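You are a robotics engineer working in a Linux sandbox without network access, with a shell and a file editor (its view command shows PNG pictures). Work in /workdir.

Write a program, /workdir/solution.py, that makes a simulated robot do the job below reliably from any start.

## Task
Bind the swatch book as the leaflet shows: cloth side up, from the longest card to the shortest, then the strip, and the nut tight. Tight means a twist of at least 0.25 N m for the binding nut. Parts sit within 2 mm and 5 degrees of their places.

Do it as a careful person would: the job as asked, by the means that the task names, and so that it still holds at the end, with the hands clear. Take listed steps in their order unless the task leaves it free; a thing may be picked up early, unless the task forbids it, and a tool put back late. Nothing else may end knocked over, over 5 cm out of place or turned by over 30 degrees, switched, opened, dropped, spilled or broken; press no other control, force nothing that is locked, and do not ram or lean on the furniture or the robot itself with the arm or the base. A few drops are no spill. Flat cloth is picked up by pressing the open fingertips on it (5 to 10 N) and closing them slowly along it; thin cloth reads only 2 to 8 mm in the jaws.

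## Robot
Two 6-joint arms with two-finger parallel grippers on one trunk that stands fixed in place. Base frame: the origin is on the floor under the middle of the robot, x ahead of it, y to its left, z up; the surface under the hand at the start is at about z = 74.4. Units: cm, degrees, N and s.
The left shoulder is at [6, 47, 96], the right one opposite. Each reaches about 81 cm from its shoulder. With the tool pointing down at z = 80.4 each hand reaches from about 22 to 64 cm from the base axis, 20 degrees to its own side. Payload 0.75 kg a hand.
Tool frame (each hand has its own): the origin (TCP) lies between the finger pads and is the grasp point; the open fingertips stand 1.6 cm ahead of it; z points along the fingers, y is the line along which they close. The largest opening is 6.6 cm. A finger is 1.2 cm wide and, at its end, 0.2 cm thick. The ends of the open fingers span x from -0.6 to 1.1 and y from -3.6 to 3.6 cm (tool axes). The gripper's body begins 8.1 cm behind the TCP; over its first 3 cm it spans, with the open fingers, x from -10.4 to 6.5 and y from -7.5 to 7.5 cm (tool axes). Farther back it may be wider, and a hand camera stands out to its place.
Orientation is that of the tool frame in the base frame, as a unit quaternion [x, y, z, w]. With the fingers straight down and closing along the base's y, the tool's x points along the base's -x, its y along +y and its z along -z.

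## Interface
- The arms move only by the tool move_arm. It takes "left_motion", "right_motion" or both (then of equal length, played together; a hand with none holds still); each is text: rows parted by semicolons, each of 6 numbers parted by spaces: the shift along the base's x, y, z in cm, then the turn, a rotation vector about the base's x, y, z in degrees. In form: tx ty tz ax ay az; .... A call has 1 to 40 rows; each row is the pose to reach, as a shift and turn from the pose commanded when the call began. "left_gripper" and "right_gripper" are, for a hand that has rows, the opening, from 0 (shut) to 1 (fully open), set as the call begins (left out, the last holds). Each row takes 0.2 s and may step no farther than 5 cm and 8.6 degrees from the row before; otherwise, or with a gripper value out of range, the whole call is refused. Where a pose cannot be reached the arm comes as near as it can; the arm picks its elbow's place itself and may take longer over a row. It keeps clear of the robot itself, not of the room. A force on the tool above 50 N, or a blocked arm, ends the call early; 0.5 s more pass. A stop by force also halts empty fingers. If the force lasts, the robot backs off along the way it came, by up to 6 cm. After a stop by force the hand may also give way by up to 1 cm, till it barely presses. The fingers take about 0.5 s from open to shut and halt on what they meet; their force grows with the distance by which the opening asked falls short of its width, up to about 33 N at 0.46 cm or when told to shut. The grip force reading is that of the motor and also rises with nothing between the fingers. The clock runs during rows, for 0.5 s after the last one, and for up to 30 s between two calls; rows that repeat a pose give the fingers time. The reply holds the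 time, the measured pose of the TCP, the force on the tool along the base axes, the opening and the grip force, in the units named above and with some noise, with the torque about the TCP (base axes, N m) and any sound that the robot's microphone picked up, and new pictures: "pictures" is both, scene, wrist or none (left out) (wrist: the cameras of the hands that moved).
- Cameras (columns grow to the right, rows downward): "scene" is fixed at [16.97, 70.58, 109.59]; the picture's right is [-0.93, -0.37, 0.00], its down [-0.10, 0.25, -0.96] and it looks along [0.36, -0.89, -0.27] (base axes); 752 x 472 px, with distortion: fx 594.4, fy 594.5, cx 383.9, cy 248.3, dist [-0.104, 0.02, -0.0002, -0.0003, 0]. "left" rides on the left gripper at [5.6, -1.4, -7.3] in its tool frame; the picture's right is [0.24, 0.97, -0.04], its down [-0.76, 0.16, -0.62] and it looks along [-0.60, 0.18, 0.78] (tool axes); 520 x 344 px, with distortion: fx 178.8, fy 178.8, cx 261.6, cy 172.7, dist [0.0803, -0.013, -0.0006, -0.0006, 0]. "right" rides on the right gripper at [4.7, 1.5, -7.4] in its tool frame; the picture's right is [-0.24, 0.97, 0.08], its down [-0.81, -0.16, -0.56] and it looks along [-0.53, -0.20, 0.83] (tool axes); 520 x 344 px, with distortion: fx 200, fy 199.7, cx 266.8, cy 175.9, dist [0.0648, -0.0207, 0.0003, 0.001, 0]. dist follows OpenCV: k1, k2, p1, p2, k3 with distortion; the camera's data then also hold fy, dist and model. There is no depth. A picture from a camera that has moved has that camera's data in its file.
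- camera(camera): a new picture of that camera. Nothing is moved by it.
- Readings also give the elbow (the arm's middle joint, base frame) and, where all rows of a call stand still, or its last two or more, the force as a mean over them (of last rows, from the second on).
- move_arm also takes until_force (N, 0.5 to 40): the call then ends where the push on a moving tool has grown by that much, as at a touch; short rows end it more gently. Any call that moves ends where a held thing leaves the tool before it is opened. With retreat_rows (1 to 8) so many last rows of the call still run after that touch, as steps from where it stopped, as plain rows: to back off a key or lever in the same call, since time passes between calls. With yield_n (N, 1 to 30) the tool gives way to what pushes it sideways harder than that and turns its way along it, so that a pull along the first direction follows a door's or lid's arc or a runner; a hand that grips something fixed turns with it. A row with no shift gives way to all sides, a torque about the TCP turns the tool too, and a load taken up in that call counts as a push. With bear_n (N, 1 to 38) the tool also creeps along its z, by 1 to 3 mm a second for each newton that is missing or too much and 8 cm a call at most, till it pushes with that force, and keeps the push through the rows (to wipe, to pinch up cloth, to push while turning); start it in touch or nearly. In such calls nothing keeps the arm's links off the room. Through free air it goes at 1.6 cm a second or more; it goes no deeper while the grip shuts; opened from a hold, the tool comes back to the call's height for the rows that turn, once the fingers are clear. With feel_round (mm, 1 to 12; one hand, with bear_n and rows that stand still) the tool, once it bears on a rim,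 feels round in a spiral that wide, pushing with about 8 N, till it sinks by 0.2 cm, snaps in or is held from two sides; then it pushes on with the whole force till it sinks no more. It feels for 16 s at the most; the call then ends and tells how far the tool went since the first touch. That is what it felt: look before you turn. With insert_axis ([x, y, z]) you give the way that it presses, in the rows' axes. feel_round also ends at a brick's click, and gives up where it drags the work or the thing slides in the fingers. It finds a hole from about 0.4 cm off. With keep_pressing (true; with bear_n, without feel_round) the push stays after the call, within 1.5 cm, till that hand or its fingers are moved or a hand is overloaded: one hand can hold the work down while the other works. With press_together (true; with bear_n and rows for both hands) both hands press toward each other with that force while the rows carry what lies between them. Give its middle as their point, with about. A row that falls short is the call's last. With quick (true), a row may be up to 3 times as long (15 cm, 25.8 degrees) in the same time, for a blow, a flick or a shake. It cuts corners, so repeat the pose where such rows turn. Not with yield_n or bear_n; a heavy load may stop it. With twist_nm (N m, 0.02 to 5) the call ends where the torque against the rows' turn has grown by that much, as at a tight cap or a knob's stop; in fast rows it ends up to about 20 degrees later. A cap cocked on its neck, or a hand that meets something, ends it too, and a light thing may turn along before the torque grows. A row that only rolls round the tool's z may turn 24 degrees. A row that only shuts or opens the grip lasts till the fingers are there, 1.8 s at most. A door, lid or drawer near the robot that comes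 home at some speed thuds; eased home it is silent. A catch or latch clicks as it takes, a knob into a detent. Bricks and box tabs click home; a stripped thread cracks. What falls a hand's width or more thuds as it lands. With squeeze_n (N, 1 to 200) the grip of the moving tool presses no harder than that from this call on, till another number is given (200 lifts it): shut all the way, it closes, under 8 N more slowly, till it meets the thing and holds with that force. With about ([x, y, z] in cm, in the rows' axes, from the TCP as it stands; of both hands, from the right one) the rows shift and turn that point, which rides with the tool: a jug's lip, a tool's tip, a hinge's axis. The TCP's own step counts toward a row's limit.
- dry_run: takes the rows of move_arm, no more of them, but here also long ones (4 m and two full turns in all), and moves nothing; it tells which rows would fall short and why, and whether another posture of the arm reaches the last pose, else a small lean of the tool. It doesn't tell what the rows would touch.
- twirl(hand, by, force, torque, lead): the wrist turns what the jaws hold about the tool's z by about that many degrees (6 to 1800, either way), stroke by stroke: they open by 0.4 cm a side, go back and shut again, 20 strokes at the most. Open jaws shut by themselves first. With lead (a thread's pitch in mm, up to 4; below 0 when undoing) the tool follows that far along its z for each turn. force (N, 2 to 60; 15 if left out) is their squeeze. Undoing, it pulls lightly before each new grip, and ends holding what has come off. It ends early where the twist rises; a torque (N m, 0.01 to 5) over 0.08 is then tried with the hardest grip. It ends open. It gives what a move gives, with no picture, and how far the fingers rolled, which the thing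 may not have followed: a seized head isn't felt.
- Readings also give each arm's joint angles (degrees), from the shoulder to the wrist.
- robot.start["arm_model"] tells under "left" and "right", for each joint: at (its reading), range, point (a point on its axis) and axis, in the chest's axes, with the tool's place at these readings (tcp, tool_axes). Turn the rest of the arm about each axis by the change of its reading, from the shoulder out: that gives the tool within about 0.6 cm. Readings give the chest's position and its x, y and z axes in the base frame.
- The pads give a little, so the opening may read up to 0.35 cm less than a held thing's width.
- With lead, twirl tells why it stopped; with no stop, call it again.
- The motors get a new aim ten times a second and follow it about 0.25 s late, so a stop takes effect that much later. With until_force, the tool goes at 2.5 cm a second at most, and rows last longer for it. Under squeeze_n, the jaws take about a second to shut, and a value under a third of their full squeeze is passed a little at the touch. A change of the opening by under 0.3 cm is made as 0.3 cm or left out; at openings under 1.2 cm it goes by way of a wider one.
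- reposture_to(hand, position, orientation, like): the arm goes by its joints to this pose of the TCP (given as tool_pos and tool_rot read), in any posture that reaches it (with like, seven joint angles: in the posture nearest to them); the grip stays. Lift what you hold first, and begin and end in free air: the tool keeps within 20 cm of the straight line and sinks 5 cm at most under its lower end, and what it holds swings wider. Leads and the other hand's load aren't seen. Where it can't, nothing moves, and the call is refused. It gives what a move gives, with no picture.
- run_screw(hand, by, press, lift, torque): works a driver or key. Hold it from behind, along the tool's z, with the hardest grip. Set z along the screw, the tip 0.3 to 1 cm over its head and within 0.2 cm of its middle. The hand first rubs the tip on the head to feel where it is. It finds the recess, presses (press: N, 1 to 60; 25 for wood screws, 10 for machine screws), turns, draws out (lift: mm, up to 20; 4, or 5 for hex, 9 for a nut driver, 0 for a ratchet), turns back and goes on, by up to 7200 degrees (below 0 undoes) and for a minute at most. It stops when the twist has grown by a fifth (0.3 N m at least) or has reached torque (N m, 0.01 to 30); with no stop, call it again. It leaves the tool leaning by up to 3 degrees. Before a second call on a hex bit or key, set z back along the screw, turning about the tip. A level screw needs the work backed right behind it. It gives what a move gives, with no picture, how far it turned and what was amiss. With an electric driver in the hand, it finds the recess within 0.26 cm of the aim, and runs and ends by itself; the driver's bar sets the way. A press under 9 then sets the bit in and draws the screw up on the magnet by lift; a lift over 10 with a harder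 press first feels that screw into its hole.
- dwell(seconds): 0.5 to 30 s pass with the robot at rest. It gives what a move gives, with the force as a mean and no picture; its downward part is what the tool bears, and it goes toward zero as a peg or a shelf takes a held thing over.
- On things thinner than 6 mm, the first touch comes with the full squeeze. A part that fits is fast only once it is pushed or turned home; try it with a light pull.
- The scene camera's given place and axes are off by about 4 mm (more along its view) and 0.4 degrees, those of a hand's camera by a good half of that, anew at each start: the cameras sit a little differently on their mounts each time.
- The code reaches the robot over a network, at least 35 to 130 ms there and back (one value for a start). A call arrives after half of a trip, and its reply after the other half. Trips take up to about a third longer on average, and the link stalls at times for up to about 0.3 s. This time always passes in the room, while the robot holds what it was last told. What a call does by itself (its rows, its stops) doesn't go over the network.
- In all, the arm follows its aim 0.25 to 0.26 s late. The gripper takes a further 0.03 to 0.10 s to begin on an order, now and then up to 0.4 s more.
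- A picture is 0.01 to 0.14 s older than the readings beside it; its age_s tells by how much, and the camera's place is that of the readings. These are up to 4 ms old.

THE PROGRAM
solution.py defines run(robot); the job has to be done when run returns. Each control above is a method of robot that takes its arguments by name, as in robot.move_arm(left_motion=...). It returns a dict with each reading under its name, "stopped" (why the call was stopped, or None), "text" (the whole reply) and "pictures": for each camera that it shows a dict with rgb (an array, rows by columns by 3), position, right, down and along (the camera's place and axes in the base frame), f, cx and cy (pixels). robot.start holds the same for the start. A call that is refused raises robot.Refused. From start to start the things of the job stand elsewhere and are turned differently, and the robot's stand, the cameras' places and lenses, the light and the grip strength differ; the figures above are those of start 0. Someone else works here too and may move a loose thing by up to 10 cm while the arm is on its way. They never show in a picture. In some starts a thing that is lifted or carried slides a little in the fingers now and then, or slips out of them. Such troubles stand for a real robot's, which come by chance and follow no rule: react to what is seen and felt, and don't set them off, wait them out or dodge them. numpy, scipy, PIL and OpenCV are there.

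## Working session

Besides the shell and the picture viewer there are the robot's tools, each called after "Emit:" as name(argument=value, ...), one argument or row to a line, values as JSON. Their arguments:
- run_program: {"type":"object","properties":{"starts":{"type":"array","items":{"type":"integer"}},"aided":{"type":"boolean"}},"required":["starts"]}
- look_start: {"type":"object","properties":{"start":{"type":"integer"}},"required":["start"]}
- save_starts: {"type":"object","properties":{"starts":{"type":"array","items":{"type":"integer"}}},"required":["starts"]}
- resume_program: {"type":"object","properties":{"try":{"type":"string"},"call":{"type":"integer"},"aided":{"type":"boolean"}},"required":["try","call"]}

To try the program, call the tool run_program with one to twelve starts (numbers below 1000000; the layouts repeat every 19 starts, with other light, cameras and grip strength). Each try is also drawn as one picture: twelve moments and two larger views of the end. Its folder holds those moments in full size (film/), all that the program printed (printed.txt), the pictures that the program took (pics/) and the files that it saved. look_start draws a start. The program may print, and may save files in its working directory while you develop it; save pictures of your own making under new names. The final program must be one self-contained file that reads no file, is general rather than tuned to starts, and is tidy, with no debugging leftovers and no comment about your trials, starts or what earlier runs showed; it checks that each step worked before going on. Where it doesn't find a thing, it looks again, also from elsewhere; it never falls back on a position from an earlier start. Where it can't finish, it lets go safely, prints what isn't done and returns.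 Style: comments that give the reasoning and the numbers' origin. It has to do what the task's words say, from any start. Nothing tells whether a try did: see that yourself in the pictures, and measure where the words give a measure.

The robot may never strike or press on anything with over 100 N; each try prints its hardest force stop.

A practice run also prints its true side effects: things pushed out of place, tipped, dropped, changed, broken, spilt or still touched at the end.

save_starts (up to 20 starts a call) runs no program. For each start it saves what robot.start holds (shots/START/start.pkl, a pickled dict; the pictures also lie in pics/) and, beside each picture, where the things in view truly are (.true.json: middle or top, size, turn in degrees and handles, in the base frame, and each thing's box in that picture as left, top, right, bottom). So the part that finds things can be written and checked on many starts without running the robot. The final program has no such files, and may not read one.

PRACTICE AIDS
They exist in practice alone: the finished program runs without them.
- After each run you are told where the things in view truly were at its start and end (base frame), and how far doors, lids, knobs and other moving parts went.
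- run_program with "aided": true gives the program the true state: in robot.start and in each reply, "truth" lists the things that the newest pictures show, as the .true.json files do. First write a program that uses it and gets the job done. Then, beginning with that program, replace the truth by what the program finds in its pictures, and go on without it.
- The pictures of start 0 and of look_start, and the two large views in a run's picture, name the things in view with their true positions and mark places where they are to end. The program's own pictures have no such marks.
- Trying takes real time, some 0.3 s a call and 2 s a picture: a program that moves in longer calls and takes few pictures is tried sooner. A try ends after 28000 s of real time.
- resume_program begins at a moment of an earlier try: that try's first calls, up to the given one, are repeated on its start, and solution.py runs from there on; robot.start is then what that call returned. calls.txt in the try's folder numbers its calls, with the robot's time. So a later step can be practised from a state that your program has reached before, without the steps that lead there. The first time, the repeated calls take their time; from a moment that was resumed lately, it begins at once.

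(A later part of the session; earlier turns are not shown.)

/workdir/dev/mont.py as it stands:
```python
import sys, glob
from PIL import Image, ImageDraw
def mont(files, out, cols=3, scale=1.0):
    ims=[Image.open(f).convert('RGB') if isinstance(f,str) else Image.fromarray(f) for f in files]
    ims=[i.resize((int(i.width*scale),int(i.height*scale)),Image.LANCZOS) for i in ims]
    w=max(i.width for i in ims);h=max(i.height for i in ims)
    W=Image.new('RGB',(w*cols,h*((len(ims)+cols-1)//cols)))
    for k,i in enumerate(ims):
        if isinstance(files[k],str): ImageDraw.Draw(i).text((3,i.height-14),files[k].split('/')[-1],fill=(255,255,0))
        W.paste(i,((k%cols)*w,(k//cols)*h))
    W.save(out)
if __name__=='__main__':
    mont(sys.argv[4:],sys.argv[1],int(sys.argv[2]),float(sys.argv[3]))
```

```bash
cd /workdir; for s in 70 74; do echo == $s; sed -n '/Stopped: harness/,$p' runs/054_start$s/log.txt | grep -v '^  track\|^  hidden' | cut -c1-170 | head -90; done
```

```text
== 70
Stopped: harness [ 40.85 -22.74 75.44 -0. -0. -149.74] 74.64782707229857
card 2 leg 0.0 right [-0.6 0. 0.91 -0. 0. 0. ] False call 118
 track card 2 [ 0.02 0.02 -0.02 -0. ] 0.99
 track card 2 [-0.01 -0.02 -0.03 -0.06] 0.99
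 track card 2 [ 0. 0. -0.02 0.06] 0.99
 err [-0.66 -0.01 -1.19] [-5.0, -4.2, 23.3] lack 0.26
Trying again: the fingers did not get down beside the card 2
 truth [('swatch book', [41.9, -0.2, 76.6], 111.0, 0), ('green satin', [53.2, 24.8, 76.3], 84.0, 0), ('cream cotto', [46.4, -19.7, 75.3], 120.0, 0), ('red satin s', [55.2
call 133
card 2 leg 12.5 right [-2.43 0. 0.91 -0. 0. 0. ] [ 52. -31. 74.93 0. 0. 174. ] call 187
 track card 2 [ 0.03 -0.01 -0.02 0.04] 0.99
 track card 2 [-0.02 -0. -0.02 -0.02] 0.99
 track card 2 [-0.01 0.01 -0.01 0.01] 0.98
 err [-0.55 0.01 -1.22] [-4.6, -3.0, 22.4] lack 0.26
Trying again: the fingers did not get down beside the card 2
 truth [('swatch book', [41.9, -0.2, 76.6], 111.0, 0), ('green satin', [53.2, 24.8, 76.3], 84.0, 0), ('cream cotto', [47.0, -19.4, 75.3], 120.0, 0), ('red satin s', [55.2
call 203
way out [(np.float64(6.7), 'right', array([-9., -6., 0.])), (np.float64(7.0), 'right', array([-9., -6., 0.]))]
 track card 2 [ 0.04 -0.02 -0.01 -0.19] 0.93
 ground -0.04 [-8.2, -5.6, 7.4] [ 54.09 -14.95 76.71 47.36 -173.66 -0. ]
 slide 0.02 [17.0, 11.1, -3.2]
 slide 0.00 [14.3, 10.4, -3.4]
 slide 0.01 [12.4, 6.4, -3.0]
 slide 0.02 [11.4, 7.7, -4.2]
 slide 0.03 [9.8, 4.9, -4.3]
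search card 5 [ 46.98 -12.87 76.46 -0. -0. -152.2 ] 0.86
search strip [ 51.58 -21.7 76.91 0. 0. 124.53] 0.97
 truth [('swatch book', [41.9, -0.2, 76.6], 111.0, 0), ('green satin', [53.2, 24.8, 76.3], 84.0, 0), ('cream cotto', [38.2, -24.6, 75.3], 121.0, 0), ('red satin s', [55.2
card 2 leg 8.0 right [-0.6 0. 0.91 -0. 0. 0. ] False call 329
 track card 2 [ 0. 0.01 -0.01 0.01] 0.99
 track card 2 [-0. -0.04 -0. 0.09] 0.99
 track card 2 [-0.31 0. 0. -0.1 ] 0.99
 err [-0.81 0.08 -1.21] [-4.7, -1.7, 33.7] lack 0.26
Trying again: the fingers did not get down beside the card 2
 truth [('swatch book', [41.9, -0.2, 76.6], 111.0, 0), ('green satin', [53.2, 24.8, 76.3], 84.0, 0), ('cream cotto', [39.1, -23.9, 75.3], 121.0, 0), ('red satin s', [55.2
call 344
search card 2 [ 34.21 -26.71 75.38 -0. -0. -148.94] 1.00
search card 5 [ 47.97 -12.14 76.48 -0. -0. -152.16] 0.84
search strip [ 52.59 -21.02 76.9 0. 0. 124.7 ] 0.96
card 2 leg 12.6 right [-2.43 0. 0.91 -0. 0. 0. ] [ 52. -32. 74.93 0. 0. 168. ] call 399
 track card 2 [ 0.01 -0. -0.01 0.03] 0.99
 track card 2 [ 0. 0. -0.01 0.03] 0.99
 track card 2 [-0.09 -0.03 -0.01 -0.06] 0.99
 err [-0.57 0.01 -1.22] [-4.7, -5.0, 30.7] lack 0.26
Trying again: the fingers did not get down beside the card 2
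 truth [('swatch book', [41.9, -0.2, 76.6], 111.0, 0), ('green satin', [53.2, 24.8, 76.3], 84.0, 0), ('cream cotto', [39.6, -23.5, 75.3], 121.0, 0), ('red satin s', [55.2
call 414
way out [(np.float64(6.6), 'right', array([23., 14., 0.])), (np.float64(7.6), 'right', array([23., 14., 0.]))]
 track card 2 [-0.09 -0.02 0. 0.36] 0.95
 ground -0.06 [-0.7, 1.0, 11.9] [ 32.55 -27.57 76.8 -44.84 162.29 4.71]
 slide 0.13 [3.8, 3.3, -6.9]
 slide 0.18 [-6.8, -3.2, 3.1]
 slide 0.28 [-7.0, -4.3, 4.6]
 slide 0.36 [-7.1, -4.4, 5.0]
 slide 0.41 [-8.3, -5.2, 5.1]
 slide 0.39 [-8.8, -5.5, 4.3]
 slide 0.40 [-10.0, -6.1, 4.5]
 slide 0.42 [-10.1, -6.4, 4.0]
 slide 0.39 [-11.2, -7.4, 3.8]
 slide 0.38 [-14.9, -9.1, 2.7]
search card 2 [ 48.51 -18.07 75.45 -0. -0. -148.17] 0.88
search card 5 [ 49.39 -11.19 76.47 -0. -0. -152.76] 0.79
search strip [ 54. -20.04 76.91 0. 0. 124.15] 0.98
 truth [('swatch book', [41.9, -0.2, 76.6], 111.0, 0), ('green satin', [53.2, 24.8, 76.3], 84.0, 0), ('cream cotto', [53.4, -15.3, 75.3], 122.0, 0), ('red satin s', [55.2
card 2 leg 9.4 right [-0.6 0. 0.91 -0. 0. 0. ] False call 548
 track card 2 [ 0.04 0.01 -0.03 0.34] 0.95
 track card 2 [ 0.01 -0. -0.03 -0.1 ] 0.97
 track card 2 [-0.04 0.01 -0.03 0.09] 0.96
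 err [-0.62 0.03 -1.17] [4.6, 2.4, 18.9] lack 0.26
Trying again: the fingers did not get down beside the card 2
 truth [('swatch book', [41.9, -0.2, 76.6], 111.0, 0), ('green satin', [53.2, 24.8, 76.3], 84.0, 0), ('cream cotto', [53.9, -14.9, 75.3], 122.0, 0), ('red satin s', [55.2
call 564
card 2 leg 15.5 right [-2.43 0. 0.91 -0. 0. 0. ] [ 57. -27. 74.93 0. 0. 132. ] call 618
 track card 2 [ 0.01 -0.02 -0.02 0.39] 0.96
 track card 2 [ 0. -0. -0.03 -0.09] 0.97
 track card 2 [-0.61 0.11 -0.03 0.38] 0.97
 err [-0.84 0.02 -1.93] [1.7, 1.7, 21.3] lack 0.26
Trying again: the fingers did not get down beside the card 2
 truth [('swatch book', [41.9, -0.2, 76.6], 111.0, 0), ('green satin', [53.2, 24.8, 76.3], 84.0, 0), ('cream cotto', [55.4, -14.1, 75.3], 122.0, 0), ('red satin s', [55.2
call 634
Traceback (most recent call last):
 File "solution.py", line 1797, in persist
 if step(part):
 ~~~~^^^^^^
 File "solution.py", line 1769, in add
 via, goal = self.take(part)
 ~~~~~~~~~^^^^^^
 File "solution.py", line 1717, in take
 self.pick(part, G)
 ~~~~~~~~~^^^^^^^^^
== 74
Stopped: harness [ 36.75 -9.15 75.39 -1.38 -16.16 168.84] 73.92616452552458
card 2 leg 0.2 right [-0.6 0. 0.89 -0. 0. 0. ] False call 117
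 track card 2 [-0. 0.08 0.01 -0.08] 0.98
 track card 2 [-0.02 -0. -0. -0.08] 0.99
 track card 2 [-0.04 -0.04 -0.02 0. ] 0.95
 err [-0.3 0.79 -1.26] [-5.8, -7.0, 22.3] lack 0.28
Trying again: the fingers did not get down beside the card 2
 truth [('swatch book', [49.6, 4.2, 76.2], -87.0, 0), ('green satin', [57.1, 24.0, 75.8], -97.0, 0), ('cream cotto', [43.2, -9.8, 75.2], 78.0, 11), ('red satin s', [59.4,
call 133
card 2 leg 11.9 right [-0.49 0. 0.92 -0. 6. 0. ] False call 187
 track card 2 [-0.01 0.07 -0. -0.22] 0.94
 track card 2 [-0.04 0.02 -0.01 0.02] 0.92
 track card 2 [ 0. -0.06 -0.02 -0.08] 0.93
 err [-0.44 0.67 -1.24] [-5.6, -7.0, 24.2] lack 0.31
Trying again: the fingers did not get down beside the card 2
 truth [('swatch book', [49.6, 4.2, 76.2], -87.0, 0), ('green satin', [57.1, 24.0, 75.8], -97.0, 0), ('cream cotto', [43.7, -9.3, 75.2], 77.0, 11), ('red satin s', [59.4,
call 203
way out [(np.float64(11.4), 'right', array([-5., 1., 0.])), (np.float64(11.4), 'right', array([-5., 1., 0.]))]
 hidden card 2
 ground -0.01 [4.8, 5.2, 6.3] [ 52.39 -11.22 76.11 176.67 -19.36 18.57]
 slide 0.02 [12.3, 11.7, -2.8]
 slide -0.01 [12.4, 9.8, -2.9]
 slide -0.01 [11.5, 9.6, -2.8]
search card 5 [ 52.97 -7.37 76.08 0. 0. 174.4 ] 0.80
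search strip [ 49.13 -15.81 76.59 0. 0. 152. ] 0.94
 truth [('swatch book', [49.6, 4.2, 76.2], -87.0, 0), ('green satin', [57.1, 24.0, 75.8], -97.0, 0), ('cream cotto', [39.4, -8.4, 74.6], 78.0, 0), ('red satin s', [59.4, 
card 2 leg 5.2 right [-0.6 0. 0.89 -0. 0. 0. ] False call 328
 track card 2 [-0.05 0.09 -0.02 -0.26] 0.98
 track card 2 [-0. 0.01 -0.01 0.05] 0.93
 track card 2 [ 0.02 0.01 -0.01 0.09] 0.92
 err [-0.17 0.23 -1.33] [-7.0, -9.1, 24.7] lack 0.24
Trying again: the fingers did not get down beside the card 2
 truth [('swatch book', [49.6, 4.2, 76.2], -87.0, 0), ('green satin', [57.1, 24.0, 75.8], -97.0, 0), ('cream cotto', [39.6, -8.2, 74.6], 77.0, 0), ('red satin s', [59.4, 
call 344
card 2 leg 12.6 right [-7. 0. 0.89 -0. 0. 0. ] [ 36. -20. 74.25 0. 0. 84. ] call 398
 track card 2 [0.07 0.04 0.02 0.16] 0.94
 track card 2 [ 0.1 -0.07 0.04 -0.26] 0.94
 track card 2 [ 0.02 -0. 0.01 -0.08] 0.85
 err [-0.12 0.3 -1.25] [-4.8, -4.1, 22.3] lack 0.24
Trying again: the fingers did not get down beside the card 2
 truth [('swatch book', [49.6, 4.2, 76.2], -87.0, 0), ('green satin', [57.1, 24.0, 75.8], -97.0, 0), ('cream cotto', [40.0, -7.8, 74.6], 77.0, 0), ('red satin s', [59.4, 
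call 414
way out [(np.float64(17.7), 'right', array([-2., 0., 0.])), (np.float64(17.7), 'right', array([-2., 0., 0.]))]
 hidden card 2
 ground -0.02 [-5.3, -6.1, 7.7] [ 48.84 -9.83 76.05 178.85 -20.35 -0. ]
 slide 0.00 [13.6, 12.9, -3.0]
 slide 0.02 [13.6, 11.3, -2.7]
search card 2 [ 33.08 -5.76 74.77 0. 0. 167.21] 0.83
search strip [ 48.58 -14.72 76.61 0. 0. 151.14] 0.94
 truth [('swatch book', [49.6, 4.2, 76.2], -87.0, 0), ('green satin', [57.1, 24.0, 75.8], -97.0, 0), ('cream cotto', [39.0, -7.2, 74.6], 77.0, 0), ('red satin s', [59.4, 
card 2 leg 8.2 right [-0.6 0. 0.89 -0. 0. 0. ] False call 537
 track card 2 [-0.05 0.06 -0.02 -0.31] 0.97
 track card 2 [ 0.02 0.06 -0.02 0.02] 0.94
 track card 2 [ 0. -0.02 -0.02 0.01] 0.93
 err [-0.17 0.47 -1.38] [-3.9, -4.5, 21.9] lack 0.24
Trying again: the fingers did not get down beside the card 2
 truth [('swatch book', [49.6, 4.2, 76.2], -87.0, 0), ('green satin', [57.1, 24.0, 75.8], -97.0, 0), ('cream cotto', [39.3, -6.9, 74.6], 76.0, 0), ('red satin s', [59.4, 
call 553
card 2 leg 12.6 right [-2.73 0. 0.89 -0. 0. 0. ] [ 35. -18. 74.25 0. 0. 90. ] call 607
 track card 2 [-0.02 0.06 -0.02 -0.23] 0.95
 track card 2 [-0. 0.01 -0.03 0.23] 0.89
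 track card 2 [-0.01 0.02 -0.01 0. ] 0.87
 err [-0.07 0.29 -1.38] [-4.3, -4.3, 24.7] lack 0.24
Trying again: the fingers did not get down beside the card 2
 truth [('swatch book', [49.6, 4.3, 76.2], -87.0, 0), ('green satin', [57.1, 24.0, 75.8], -97.0, 0), ('cream cotto', [39.5, -6.7, 74.6], 76.0, 0), ('red satin s', [59.4, 
call 623
Traceback (most recent call last):
 File "solution.py", line 1797, in persist
 if step(part):
 ~~~~^^^^^^
 File "solution.py", line 1769, in add
 via, goal = self.take(part)
 ~~~~~~~~~^^^^^^
 File "solution.py", line 1717, in take
 self.pick(part, G)
 ~~~~~~~~~^^^^^^^^^
 File "solution.py", line 1529, in pick
 raise Failed('the fingers did not get down beside the ' + part.name)
<run_path>.Failed: the fingers did not get down beside the card 2

During handling of the above exception, another exception occurred:

Traceback (most recent call last):
 File "solution.py", line 1961, in run
 job.run()
 ~~~~~~~^^
 File "solution.py", line 2042, in _run
 self.persist(card,self.add)
 ~~~~~~~~~~~~^^^^^^^^^^^^^^^
 File "solution.py", line 1801, in persist
```

```bash
cd /workdir; ls runs/054_start70 runs/054_start74 | head -60; cat dev/m.py; for s in 70 74; do grep ' truth' runs/054_start$s/log.txt | sed -n '1p;4p;7p' | cut -c1-900; done
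```

```text
runs/054_start70:
calls.txt
d001.jpg
d002.jpg
d003.jpg
d004.jpg
d005.jpg
d006.jpg
d007.jpg
d008.jpg
d009.jpg
d010.jpg
d011.jpg
d012.jpg
d013.jpg
d014.jpg
d015.jpg
d016.jpg
d017.jpg
d018.jpg
d019.jpg
d020.jpg
d021.jpg
d022.jpg
d023.jpg
d024.jpg
d025.jpg
d026.jpg
d027.jpg
d028.jpg
d029.jpg
d030.jpg
d031.jpg
d032.jpg
d033.jpg
film
film.png
log.pkl
log.txt
pics
printed.txt
solution.py

runs/054_start74:
calls.txt
d001.jpg
d002.jpg
d003.jpg
d004.jpg
d005.jpg
d006.jpg
d007.jpg
d008.jpg
d009.jpg
d010.jpg
d011.jpg
d012.jpg
d013.jpg
d014.jpg
d015.jpg
import sys,glob,cv2
from mont import mont
d=glob.glob(f'/workdir/runs/{sys.argv[1]}*')[0]; N=sys.argv[2:]
ims=[cv2.imread(f'{d}/d{int(n):03d}.jpg')[...,::-1] for n in N]
k=1 if len(N)==1 else .75 if len(N)<=4 else .5
mont([cv2.resize(i,None,fx=k,fy=k,interpolation=cv2.INTER_AREA) for i in ims],'/workdir/v/a.png',1 if k==1 else 2 if k==.75 else 3)
 truth [('swatch book', [41.9, -0.2, 76.6], 111.0, 0), ('green satin', [53.2, 24.8, 76.3], 84.0, 0), ('cream cotto', [45.8, -20.1, 75.3], 120.0, 0), ('red satin s', [55.2, 14.5, 76.3], 85.0, 0), ('grey wool s', [39.0, 15.9, 76.3], 92.0, 0), ('purple lini', [57.3, -7.5, 76.3], 116.0, 0), ('black crepe', [36.8, 25.4, 76.3], 102.0, 0), ('card rest', [47.5, 19.8, 75.4], -94.0, 0)]
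 truth [('swatch book', [41.9, -0.2, 76.6], 111.0, 0), ('green satin', [53.2, 24.8, 76.3], 84.0, 0), ('cream cotto', [38.2, -24.6, 75.3], 121.0, 0), ('red satin s', [55.2, 14.5, 76.3], 85.0, 0), ('grey wool s', [39.0, 15.9, 76.3], 92.0, 0), ('purple lini', [49.6, -11.7, 76.3], 117.0, 0), ('black crepe', [36.8, 25.4, 76.3], 102.0, 0), ('card rest', [47.5, 19.8, 75.4], -94.0, 0), ('card rest', [44.2, -20.9, 75.4], -58.0, 0)]
 truth [('swatch book', [41.9, -0.2, 76.6], 111.0, 0), ('green satin', [53.2, 24.8, 76.3], 84.0, 0), ('cream cotto', [53.4, -15.3, 75.3], 122.0, 0), ('red satin s', [55.2, 14.5, 76.3], 85.0, 0), ('grey wool s', [39.0, 15.9, 76.3], 92.0, 0), ('purple lini', [52.1, -10.1, 76.3], 117.0, 0), ('black crepe', [36.8, 25.4, 76.3], 102.0, 0), ('card rest', [47.5, 19.8, 75.4], -94.0, 0)]
 truth [('swatch book', [49.6, 4.2, 76.2], -87.0, 0), ('green satin', [57.1, 24.0, 75.8], -97.0, 0), ('cream cotto', [42.7, -10.3, 75.2], 79.0, 11), ('red satin s', [59.4, 15.3, 75.8], 91.0, 0), ('grey wool s', [43.5, 15.2, 75.8], 86.0, 0), ('purple lini', [58.1, -9.1, 75.8], 86.0, 0), ('black crepe', [41.4, 24.1, 75.8], 76.0, 0), ('card rest', [51.7, 19.4, 74.8], -89.0, 0), ('card rest', [48.9, -11.6, 74.8], -101.0, 0)]
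 truth [('swatch book', [49.6, 4.2, 76.2], -87.0, 0), ('green satin', [57.1, 24.0, 75.8], -97.0, 0), ('cream cotto', [39.4, -8.4, 74.6], 78.0, 0), ('red satin s', [59.4, 15.3, 75.8], 91.0, 0), ('grey wool s', [43.5, 15.2, 75.8], 86.0, 0), ('purple lini', [55.9, -7.7, 75.8], 84.0, 0), ('black crepe', [41.4, 24.1, 75.8], 76.0, 0), ('card rest', [51.7, 19.4, 74.8], -89.0, 0), ('card rest', [46.5, -10.0, 74.8], -102.0, 0)]
 truth [('swatch book', [49.6, 4.2, 76.2], -87.0, 0), ('green satin', [57.1, 24.0, 75.8], -97.0, 0), ('cream cotto', [39.0, -7.2, 74.6], 77.0, 0), ('red satin s', [59.4, 15.3, 75.8], 91.0, 0), ('grey wool s', [43.5, 15.2, 75.8], 86.0, 0), ('purple lini', [55.5, -6.7, 75.8], 84.0, 0), ('black crepe', [41.4, 24.1, 75.8], 76.0, 0), ('card rest', [51.7, 19.4, 74.8], -89.0, 0), ('card rest', [46.1, -8.8, 74.8], -103.0, 0)]
```

View /workdir/runs/054_start70/film.png

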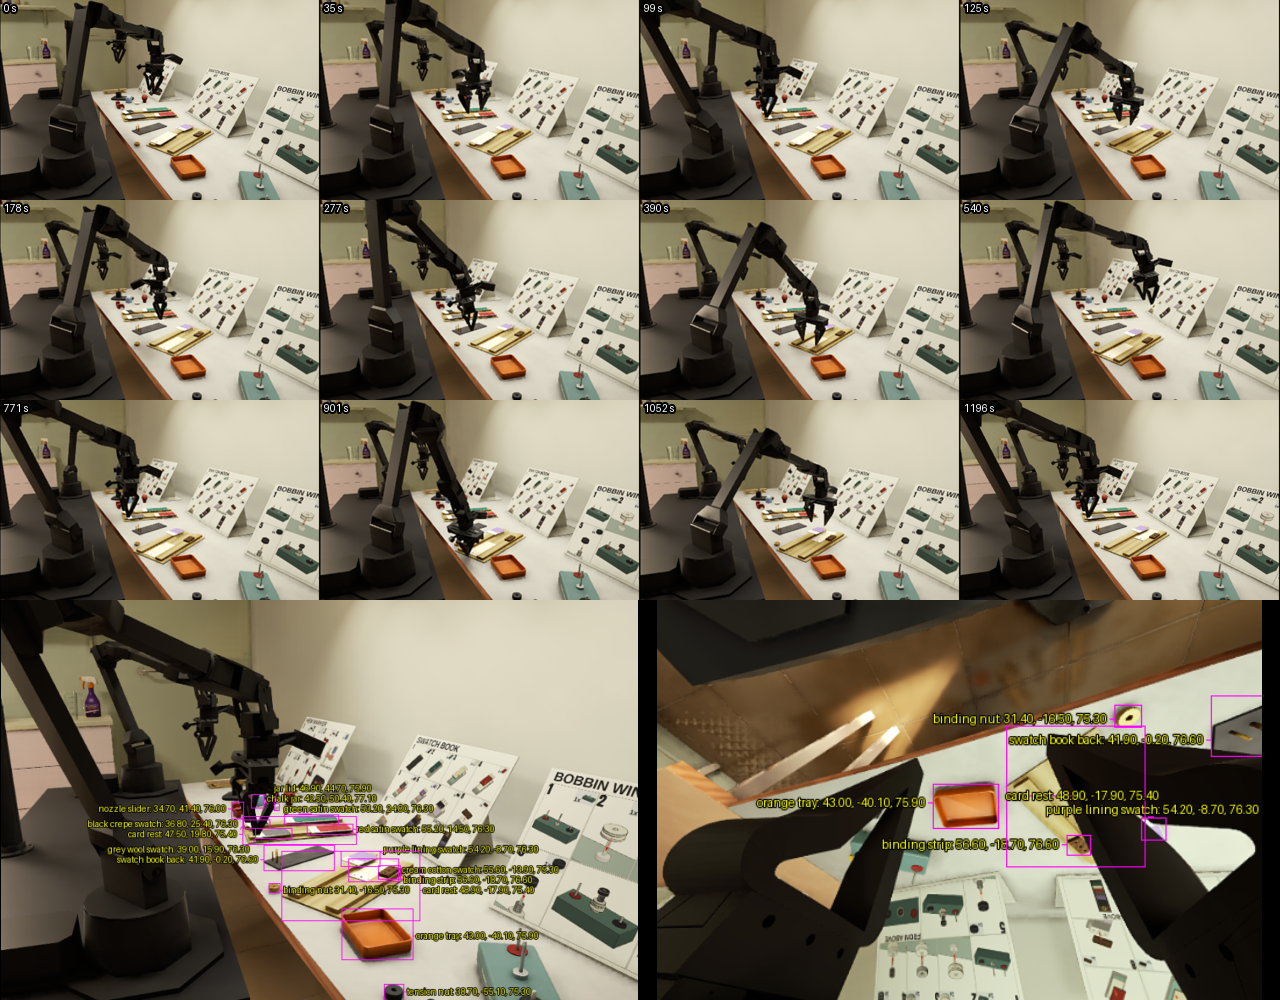

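```bash
cd /workdir/dev; python3 m.py 054_start70 5 6 8 9 11 13 15 19 21; ls -la ../v/a.png
```

```text
-rw-r--r-- 1 agent agent 1612916 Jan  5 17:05 ../v/a.png
```

```bash
cd /workdir; cat src/p2.py; sed -n 285,360p src/p7.py
```

```text
# ---------------------------------------------------------------------------------------------------------------------
# The arms

class Arm:
    """One arm: its kinematics, the errors of its readings, and moves that allow for its soft joints.

    The joints are waist, shoulder, elbow, forearm roll, wrist bend and wrist roll. `reading` is the tool's pose as
    read, `tool` where it truly is, and `aim` the pose last commanded, from which the rows of a call count.
    """

    # Half of each joint's dead band: it starts to move only when its aim leads it by about this much.
    FRICTION = np.array([.3, .72, .42, .1, .1, .32]) * DEG

    def __init__(self, robot, name):
        self.robot, self.name = robot, name
        self.side = 1 if name == 'left' else -1
        # The model lists seven joints, of which the third stands fixed.
        model = robot.start['arm_model'][name]
        points = np.array(model['point'])
        self.limits = np.delete(model['range'], 2, axis=0) * DEG
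        self.shoulder = np.round(points[1] + robot.start['chest position'], 1)
        self.upper, self.fore = norm(points[3] - points[1]), norm(points[5] - points[3])
        self.hand = norm(model['tcp'] - points[5])
        # The upper arm is cranked: it leans by a fixed angle more than the shoulder reads.
        elbow, outward = points[3] - points[1], unit((points[5] - points[1])[:2])
        self.crank = np.arctan2(elbow[:2] @ outward, elbow[2]) - model['at'][1] * DEG
        # Errors to be found by calibration: joint zeros (6), camera in the tool (3), foot of the arm (3).
        self.errors = np.zeros(12)
        self.friction, self.drift = self.FRICTION.copy(), np.zeros(6)
        self.read(robot.start)
        self.aim, self.balance = self.reading, np.ones(3, np.float32)
        picture = robot.start['pictures'][name]
        axes = np.array([picture['right'], picture['down'], picture['along']]).T
        self.mount = inv(self.reading) @ pose(picture['position'], rotvec(axes))

    def forward(self, q):
        return (at(*self.shoulder, q[0]) @ pitch(q[1] + self.crank) @ at(z=self.upper)
                @ pitch(q[2] - self.crank) @ at(z=self.fore, yaw=q[3])
                @ pitch(q[4]) @ at(z=self.hand, yaw=q[5]))

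    def wrist(self, T):
        """The way from the shoulder to the wrist."""
        return T[..., :3, 3] - self.hand * T[..., :3, 2] - self.shoulder

    def inverse(self, T, least_bend=0.):
        """The joints for a pose or a stack of poses, with the elbow up."""
        w = self.wrist(T).reshape(-1, 3)
        bend = np.arccos(np.clip((norm(w) ** 2 - self.upper ** 2 - self.fore ** 2) / (2 * self.upper * self.fore),
                                 -1, np.cos(least_bend)))
        waist = np.arctan2(w[:, 1], w[:, 0])
        rise = (np.arctan2(norm(w[:, :2]), w[:, 2])
                - np.arctan2(self.fore * np.sin(bend), self.upper + self.fore * np.cos(bend)))
        M = Rotation.from_euler('ZY', np.c_[waist, rise + bend]).inv().as_matrix() @ T.reshape(-1, 4, 4)[:, :3, :3]
        q = np.c_[waist, rise - self.crank, bend + self.crank, np.arctan2(M[:, 1, 2], M[:, 0, 2]),
                  tilt_of(M), np.arctan2(M[:, 2, 1], -M[:, 2, 0])]
        return q.reshape(*T.shape[:-2], 6)

    def true_pose(self, q):
        return at(*self.errors[9:]) @ self.forward(q + self.errors[:6])

    def joints_for(self, T):
        """The joints' readings that put the tool truly at a pose."""
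        q = self.inverse(at(*-self.errors[9:]) @ T, self.least_bend) - self.errors[:6]
        q[..., 5] = wrap(q[..., 5])
        return q

    @property
    def least_bend(self):
        """Fully stretched, the arm can't be steered along its length. This bend costs only 0.5 cm of reach."""
        return 14 * DEG + max(self.errors[2], 0)

    @property
    def tool(self):
        return self.true_pose(self.q)

    def strain(self, T):
        """A cost of true poses: 0 with 3 cm to spare, 3 at the end of the reach or of a joint, steep beyond."""
        reach = (self.upper + self.fore) * np.cos(self.least_bend / 2)
        spare = reach - norm(self.wrist(T) - self.errors[9:])
        q = self.joints_for(T)
        degrees_per_cm = [3, 1.2, 3, 3, 3, 4]
        play = np.minimum(q - self.limits[:, 0], self.limits[:, 1] - q) / DEG / degrees_per_cm
        spare = np.minimum(spare, play.min(-1) - 1)
        return np.maximum(3 - spare, 0) ** 2 / 3 + 50 * np.maximum(-spare, 0)

    def read(self, reply):
        self.reply = reply
        self.reading = pose(reply[self.name + '_tool_pos'],
                            Rotation.from_quat(reply[self.name + '_tool_rot']).as_rotvec())
        # The pose is given more finely than the joints' angles are.
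        self.q = self.inverse(self.reading)
        self.width = reply[self.name + '_gripper_width']

    def sag(self, q):
        """The lead that shoulder and elbow need to carry the arm: 1.35 degrees at a lever of 55 cm, and 0.5."""
        lever = self.upper * np.sin(q[1] + self.crank) + self.fore * np.sin(q[1] + q[2])
        return np.array([0, -1.35 * lever / 55, -.5, 0, 0, 0]) * DEG + self.drift

    def reposture(self, T):
        """Go by the joints to a pose as read. After it the arm's aim is known exactly."""
        self.read(self.robot.reposture_to(hand=self.name, position=T[:3, 3].tolist(),
                                          orientation=Rotation.from_matrix(T[:3, :3]).as_quat().tolist()))
        self.aim = T

    def send(self, aims, opening=None, **options):
        """One call of move_arm, through these aims. A stop, as when the load slips out, fails the step."""
        rows = [np.r_[T[:3, 3] - self.aim[:3, 3], rotvec(T @ inv(self.aim)) / DEG] for T in aims]
        options[self.name + '_motion'] = '; '.join(' '.join('%.4f' % v for v in row) for row in rows)
        if opening is not None:
            options[self.name + '_gripper'] = float(np.clip(opening / OPENING, 0, 1))
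        self.read(self.robot.move_arm(**options))
        self.aim = aims[-1]
        if self.reply['stopped']:
            self.aim = self.forward(self.q + self.sag(self.q))
            raise Failed(self.reply['stopped'])

    def move(self, goal, step=3., learn=True, **options):
        """Move the joints evenly to a true pose, each led by its friction and its load.

        `step` is the most that a row may shift. With `learn`, for free air only, the miss improves the leads.
        """
        end = np.clip(self.joints_for(goal), self.limits[:, 0] + DEG, self.limits[:, 1] - DEG)
        start, way = self.q, end - self.q
        sense = np.clip(way / (.08 * DEG), -1, 1)
        lead = sense * self.friction
        # A row may step 5 cm and 8.6 degrees at most. The last one is short, so that the arm doesn't overshoot.
        marks = [self.forward(start + way * s) for s in np.linspace(0, 1, 9)]
        count = 8 * max(max(norm(b[:3, 3] - a[:3, 3]) / step, norm(rotvec(b @ inv(a))) / (8 * DEG))
                        for a, b in zip(marks, marks[1:]))
        shares = np.linspace(0, 1, int(count) + 2)
        if count > 1:
            shares = np.r_[shares[:-1], 1 - .3 * shares[1], 1]
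        aims = [self.forward(q + lead + self.sag(q)) for q in start + shares[:, None] * way]
        slack = aims[0][:3, 3] - self.aim[:3, 3]
        aims[:0] = [at(*slack * s) @ self.aim for s in np.linspace(0, 1, int(norm(slack) / 4) + 2)[1:-1]]
        for i in range(0, len(aims), 20):
            self.send(aims[i:i + 20], **options)
        if learn:
            miss = np.clip(end - self.q, -.5 * DEG, .5 * DEG)
            self.drift += .15 * miss
            self.friction = np.clip(self.friction + .05 * miss * sense, .6 * self.FRICTION, 1.5 * self.FRICTION)

    def settle(self, goal, within, tries=5):
        """Each move ends a millimetre or so off, by chance: repeat it till the readings are near enough."""
        for _ in range(tries):
            self.move(goal, step=1)
            if np.all(np.abs(apply(inv(goal), self.tool[:3, 3])) < within):
                break

    def relax(self):
        """Take back the lead, so that friction holds every joint against the aim's noise."""
        self.send([self.forward(self.q + self.sag(self.q))])

    def swing(self, goal, **options):
        """A long move. It goes by stages, so that the hand turns about the vertical and its load stays level."""
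        start, way, tool = self.q, self.joints_for(goal) - self.q, self.tool
        turn = way[0] - way[5]
        turn += wrap(yaw_of(goal @ inv(tool)) - turn)
        lean = rotvec(inv(at(yaw=turn) @ tool) @ goal)
        for s in np.linspace(0, 1, int(np.abs(way).max() / (50 * DEG)) + 2)[1:-1]:
            T = at(yaw=s * turn) @ tool @ pose(turn=s * lean)
            T[:3, 3] += self.wrist(self.true_pose(start + s * way)) - self.wrist(T)
            T[2, 3] = max(T[2, 3], min(tool[2, 3], goal[2, 3]))  # a hand that straightens on the way would dip
            self.move(T, **options)
        self.move(goal, **options)

    def roll(self, angle):
        """Turn the hand about its own axis, in rows of under 24 degrees. Returns the torque about that axis."""
        self.send([self.aim @ at(yaw=a) for a in np.linspace(0, angle, int(abs(angle) / (23 * DEG)) + 2)[1:]])
        return abs(self.reply[self.name + '_wrist_torque'] @ self.reading[:3, 2])

    def grip(self, opening, rows=3, **options):
        """Set the opening (None keeps it) and stand still for some rows of 0.2 s."""
        self.send([self.aim] * rows, opening, **options)

    def look(self):
        """A picture is a little older than its readings, so it is taken after a row that stands still."""
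        self.send([self.aim], pictures='wrist')
        return View(self, self.reply['pictures'][self.name])
                x = next(shifts)
            arm.move(at(z=.9 - self.above(part, seat)) @ arm.tool, learn=False)
        raise Failed('the %s did not go onto the post' % part.name)

    def nut_holds(self, nut):
        """Start the thread with a short turn and pull lightly: a nut that has caught takes the book's head along."""
        self.arm.roll(SHORT)
        arm, back, low = self.arm, self.back, self.arm.tool
        arm.move(at(z=1.2) @ low, step=.3, learn=False)
        view, rise = arm.look(), arm.tool[2, 3] - low[2, 3]
        view.hide(nut.corners(view.tool @ nut.held), 4)
        lifted = at(*(arm.tool - low)[:3, 3]) @ back.T @ pitch(rise / back.tail)
        fits = [refit(back, T, [view], [.2, .2, .2, .004, .02, .02]) for T in (back.T, lifted)]
        T = max(fits, key=lambda f: f[1])[0]
        print('  pull %.2f' % rise, six(inv(back.T) @ T), np.array([f[1] for f in fits])); compare(self, nut)  #DBG
        if T[2, 3] - back.T[2, 3] < rise / 2:
            return False
        arm.move(at(z=-rise) @ arm.tool, step=.3, learn=False)
        return True

    def lower(self, part, seat):
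        """Slide a part down the post and over the side pins, till the fingertips nearly meet the stack."""
        arm = self.arm
        overhang = max(part.thick, -fingertips(inv(part.held), arm.width)[:, 2].min())
        end = self.back.stack + overhang + .2 - seat[2, 3]
        start = self.above(part, seat)
        for z in np.linspace(start, end, int(max(start - end, 0) / .9) + 2)[1:]:
            for _ in range(4):
                arm.move(self.over_post(part, seat, z), step=.4, learn=False)
                print('  down %.2f %.2f' % (z, self.above(part, seat) - z))  #DBG
                depth = self.above(part, seat)
                if depth < min(z + .4, -.7):
                    break
                # It has come down on the side pins: ease off and line it up again.
                arm.move(self.over_post(part, seat, min(depth + .3, -.5)), learn=False)
                self.sight(part)
            if depth > -.7:  # the pins begin at -1.2, so it is not on the post but only on its tip
                self.rise(arm)
                raise Failed('the %s does not slide down the post' % part.name)

    def on_post(self, part):
        return part is not self.back and norm((part.T - self.back.T)[:2, 3]) < .6

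    def seated(self, part):
        """Whether a part is on the post and lies square on the layer under it. The nut is still to be run down."""
        off = inv(self.back.T @ at(z=self.back.stack + part.thick)) @ part.T
        turn, tilt = yaw_of(off), tilt_of(off)
        if part.kind == 'strip':
            # It fits either way round, and being narrow its tilt is measured only to some degrees.
            turn, tilt = wrap(2 * turn) / 2, tilt / 2
        print('  seat', six(off))  #DBG
        # The height may be off by the task's 2 mm and 2 mm of measuring.
        return self.on_post(part) and (part.kind == 'nut' or off[2, 3] < .4 and max(tilt, abs(turn)) < 5 * DEG)

    def inspect(self, part):
        """Measure the book and a part just put on it. Two pictures 5 cm apart give the heights."""
        arm, back = self.arm, self.back
        if part.kind == 'nut':
            self.travel(arm, at(z=5) @ self.round_nut(arm, part, 0) @ at(-3), opening=OPENING)
        views = [arm.look()]
        arm.move(at(-2, 4.5 * arm.side, 1) @ arm.tool)
        views.append(arm.look())
        tilt = .01 if part.kind == 'nut' else .1
        T, share = refit(part, part.T, views, [.3, .3, .3, tilt, tilt, tilt])
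        print('  inspect %.2f' % share)  #DBG
        if share < FOUND or not is_itself(part, T, views):
            raise Lost(part)
        part.T = T
        for view in views:
            view.hide(part.corners(), 3)
        T, share = refit(back, back.T, views, [.3, .3, .1, .004, .004, .05])
        snap(part.name + ' seat', views[0], [part, back])  #DBG
        if share < FOUND:
            raise Lost(back)
        back.T = level(T)
        compare(self, part)  #DBG
```

```bash
cd /workdir; cat src/p1.py; cat dev/mk.sh dev/final.sh dev/sum.sh; cat dev/x5.py | cut -c1-200 | head -40
```

```text
"""Bind the swatch book: six cards from the longest to the shortest, then the strip, then the nut, tight.

The holes leave about a millimetre round the post, while the arms' readings are off by millimetres and degrees. So:
1. Both hands photograph the table. The errors of the joints' readings are fitted so that these pictures agree.
2. The parts are found by their holes and measured by fitting their outlines to the pictures' edges.
3. The hands must thread nearly upright, which they can't do everywhere. A planner picks a place for the back, and for
   each part a hand, a grasp and, where need be, a stop on the table to take it anew.
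4. Each part is measured in the hand together with the book, threaded, let go, and checked in new pictures.
5. One hand pins the book while the other runs the nut down. The wrist's torque tells when it is tight.
A step that fails frees the hand, looks for what may have moved, and is tried again.

Units are cm, radians, N and N m. Poses are 4 x 4 transforms, in the base frame unless said otherwise.
"""
import copy
from contextlib import suppress
from itertools import cycle, product

import cv2
import numpy as np
from scipy.optimize import least_squares
from scipy.spatial.transform import Rotation

DEG = np.pi / 180

# The hand in its tool frame, from the robot's description and its pictures.
OPENING = 6.6  # the largest opening
TIP = 1.6  # how far the fingertips stand ahead of the TCP
PAD = .3  # the middle of the pads, which span x from -0.2 to 0.8
RAIL = 7.9  # the radius that the fingers' rail sweeps when the hand rolls
# Corners of one finger with its knuckle, with y counted from its inner face.
FINGER = np.array([[.6, 0, 1.6], [.6, .3, 1.6], [-.6, 0, 1.6], [-.6, .3, 1.6], [1.1, 2.2, -2.2], [1.3, 3.6, -3],
                   [1.3, 4.2, -4.3], [1.3, 3.5, -5.5], [-1.3, 4.2, -4.3], [-1.3, 3.5, -5.5], [1.3, 0, -6],
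                   [-1.6, 0, -6], [-1.6, 0, -7.5], [1, 0, -7.5], [0, 3, -7.5]])
# Outermost points of the hand: knuckles, rail, motor block, camera and wrist.
HAND = np.array([[x, side * y, z] for side in (1, -1) for x, y, z in (
    (0, 5.5, -2.2), (0, 7.5, -4.3), (-2.5, 7.5, -7), (2.5, 7.5, -7), (-10.4, 2, -8.5), (-7, 2, -8.5),
    (-10.4, 2, -13.5), (6.5, 2, -6.5), (5, 2.5, -14), (0, 5.5, -14))])

# The room. The table's height is the description's and only a first guess; the cameras tell the true one.
TABLE_GUESS = 74.4
REST = 1.5  # about how high the cards lie on their rests
MAP_LOW, MAP_HIGH = np.array([8, -65]), np.array([88, 65])  # the corners of all that the arms can reach ahead
PLATFORM = np.array([19, 84.5])  # front and top (x, z) of the robot's own platform, and the 1 cm that the arm keeps off

# The kit at scale 1, measured in pictures. All its parts are larger or smaller alike; the back tells the scale.
CARD_LENGTHS = (16.5, 14.5, 12.5, 10.5, 8.5, 6.5)
THICK = {'back': .4, 'card': .3, 'strip': .8, 'nut': 1.4}
HEAD, HALF = 1.3, 2.8  # cards and strip: from the holes to the near end, and half the width
CLOTH, RIM = -1.35, .15  # where the cloth begins behind the holes, and the white rim beside it
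HOLES = ((0, .33), (1.9, .23), (-1.9, .23))  # y and radius
BACK_HEAD, BACK_LENGTH, BACK_HALF = 1.9, 18.4, 3.4
POST_HEIGHT, POST_WIDTH, PIN_HEIGHT = 3.8, .55, 2.6  # the threaded post and the two pins beside it
NUT_RADIUS, NUT_WHEEL, NUT_MIDDLE = 1.22, .88, .54  # the knurled wheel's radius, height and middle below the top
COLLAR = .68  # the radius of the collar under the wheel
CATCH, PITCH = .45, .1  # how far the nut slides down the post before the thread takes it, and its way for each turn
ORDER = ['card %d' % (i + 1) for i in range(len(CARD_LENGTHS))] + ['strip', 'nut']


class Failed(Exception):
    """A step that did not work and may be tried again."""


class Lost(Failed):
    """A part that is not seen where it should be."""

    def __init__(self, part):
        super().__init__('the %s is not where it was' % part.name)


class Hopeless(Exception):
    """A reason to give up."""


# ---------------------------------------------------------------------------------------------------------------------
# Poses

def pose(shift=(0, 0, 0), turn=(0, 0, 0)):
    """The transform of a shift and a rotation vector."""
    T = np.eye(4)
    T[:3, :3] = cv2.Rodrigues(np.array(turn, float))[0]
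    T[:3, 3] = shift
    return T


def at(x=0., y=0., z=0., yaw=0.):
    return pose((x, y, z), (0, 0, yaw))


def pitch(angle):
    return pose(turn=(0, angle, 0))


DOWN = pitch(np.pi)  # the fingers straight down, the camera toward -x
FLIP = pose(turn=(np.pi, 0, 0))  # the fingers straight down, the camera toward +x


def inv(T):
    return np.linalg.inv(T)


def apply(T, points):
    """Transform points. A stack of transforms gives a stack of point sets."""
    shift = T[..., None, :3, 3] if T.ndim > 2 else T[:3, 3]
    return np.asarray(points, float) @ T[..., :3, :3].swapaxes(-1, -2) + shift


def rotvec(T):
    return Rotation.from_matrix(T[:3, :3]).as_rotvec()


def yaw_of(T):
    return np.arctan2(-T[0, 1], T[1, 1])


def tilt_of(T):
    return np.arccos(np.clip(T[..., 2, 2], -1, 1))


def fallen(T):
    return tilt_of(T) > 60 * DEG


def level(T):
    return at(*T[:3, 3], yaw_of(T))


def squared(T):
    """A lying part's tilt is measured to about 3 degrees: less than 4 is taken as none."""
    return level(T) if tilt_of(T) < 4 * DEG else T


def wrap(angle):
    return (angle + np.pi) % (2 * np.pi) - np.pi


def norm(v):
    return np.linalg.norm(v, axis=-1)


def unit(v):
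    return v / (norm(v)[..., None] + 1e-9)
cd /workdir; cat src/p*.py dev/dbg.py "$@" dev/rec.py > solution.py
cd /workdir; cat src/p*.py | grep -v '#DBG$' > final.py; awk 'length>120{print "long line "FNR}' final.py; python3 -c "
import ast,builtins
t=ast.parse(open('final.py').read())
st={n.id for n in ast.walk(t) if isinstance(n,ast.Name) and isinstance(n.ctx,ast.Store)}|{n.name for n in ast.walk(t) if isinstance(n,(ast.FunctionDef,ast.ClassDef))}|{n.arg for n in ast.walk(t) if isinstance(n,ast.arg)}|{(a.asname or a.name) for n in ast.walk(t) if isinstance(n,(ast.Import,ast.ImportFrom)) for a in n.names}|{n.name for n in ast.walk(t) if isinstance(n,ast.ExceptHandler) and n.name}
ld={n.id for n in ast.walk(t) if isinstance(n,ast.Name) and isinstance(n.ctx,ast.Load)}
at={n.attr for n in ast.walk(t) if isinstance(n,ast.Attribute) and isinstance(n.ctx,ast.Load)}
print('undefined',ld-st-set(dir(builtins)),'unused',st-ld-at)
for f in ast.walk(t):
    if isinstance(f,ast.FunctionDef):
        s={n.id for n in ast.walk(f) if isinstance(n,ast.Name) and isinstance(n.ctx,ast.Store)}|{a.arg for a in f.args.args}; l={n.id for n in ast.walk(f) if isinstance(n,ast.Name) and isinstance(n.ctx,ast.Load)}
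        if s-l-{'_','self'}: print(f.name,'unused',s-l-{'_','self'})
"; wc -l final.py
# sum.sh RUN : one-line-per-part digest
for d in /workdir/runs/$1*; do echo "== $(basename $d)"; awk '
/ leg /{printf "\n%s %s %s", $1,$2,$3; if($1=="card")printf " %s",$4; lo=1}
/^ (track|hand|inspect)/{v=($1=="hand")?$(NF-1):$NF; if(v<.62) printf " {%s %s}",($1=="track"?$2:$1),v}
/^ hidden/{printf " H"} /^ peck/{printf " p"} /^ pull/{printf " pull"} /^ down/{if($3>.4)printf " STUCK"}
/^ seat/{gsub(/[][]/,""); printf " z%s",$4} /^hold/{printf "\nhold %s",$2} /^ press/{printf " pr"} /^ settled/{printf "S"} /^ spin/{printf "."} /^ twists/{printf "T"; t2=t1; t1=$0}
/^ nut over/{printf "\n%s\n%s\n%s",t2,t1,$0} /^(Trying|search|Stopped)/{printf "\n  !%s",substr($0,1,90)} /^call/{printf " @%s",$2} END{print ""}' $d/log.txt | sed 's/ leg//' | awk 'BEGIN{ORS=""} /^(card|strip|nut|back|hold)/{print " | " $0; next} NF{print "\n" $0} END{print "\n"}'; done

import base64,zlib,pickle
_ST=pickle.loads(zlib.decompress(base64.b64decode(b'eJycuw3U7nVd5nszbJVOVIiGLGWI9xd5R0B8ift2b8UCxdexOpPpFsito0iApaX1ZKnDiV6obZ2yGscMq9WYK53lnDSfxxxP5kmzybLOlBP5kogK2Wo0y9PZwP35Itd1f5KGtZqaD5fX/Tz/53//
def _run(self):
    E,b,ly,lo,tb=_ST
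    def mk(d): p=Part('back',1,None); p.__dict__.update(d); return p
    for a,e in zip(self.arms,E): a.errors,a.balance,a.mount=e; a.reposture(a.reading)
    self.back=mk(b); self.back.layers=[mk(d) for d in ly]; self.loose={k:mk(v) for k,v in lo.items()}; self.table=Table.__new__(Table); self.table.__dict__.update(tb)
    part=self.loose['card 4']; part.height=part.thick+self.back.stack
    self.persist(part,self.add)
Job.run=_run
_init=Job.__init__
def _i(self,robot):
    st=dict(robot.start); P={}
    for n in ('left','right'): r=robot.camera(camera=n); P.update(r['pictures'])
    st['pictures']=P; st.setdefault('arm_model',{'left': {'at': [54.5, 29.98, 0.0, 51.41, 0.13, 100.0, 54.23], 'range': [[-175.0, 175.0], [-104.0, 70.0], [0.0, 0.0], [2.0, 178.0], [-175.0, 175.0], [-1
Job.__init__=_i
```

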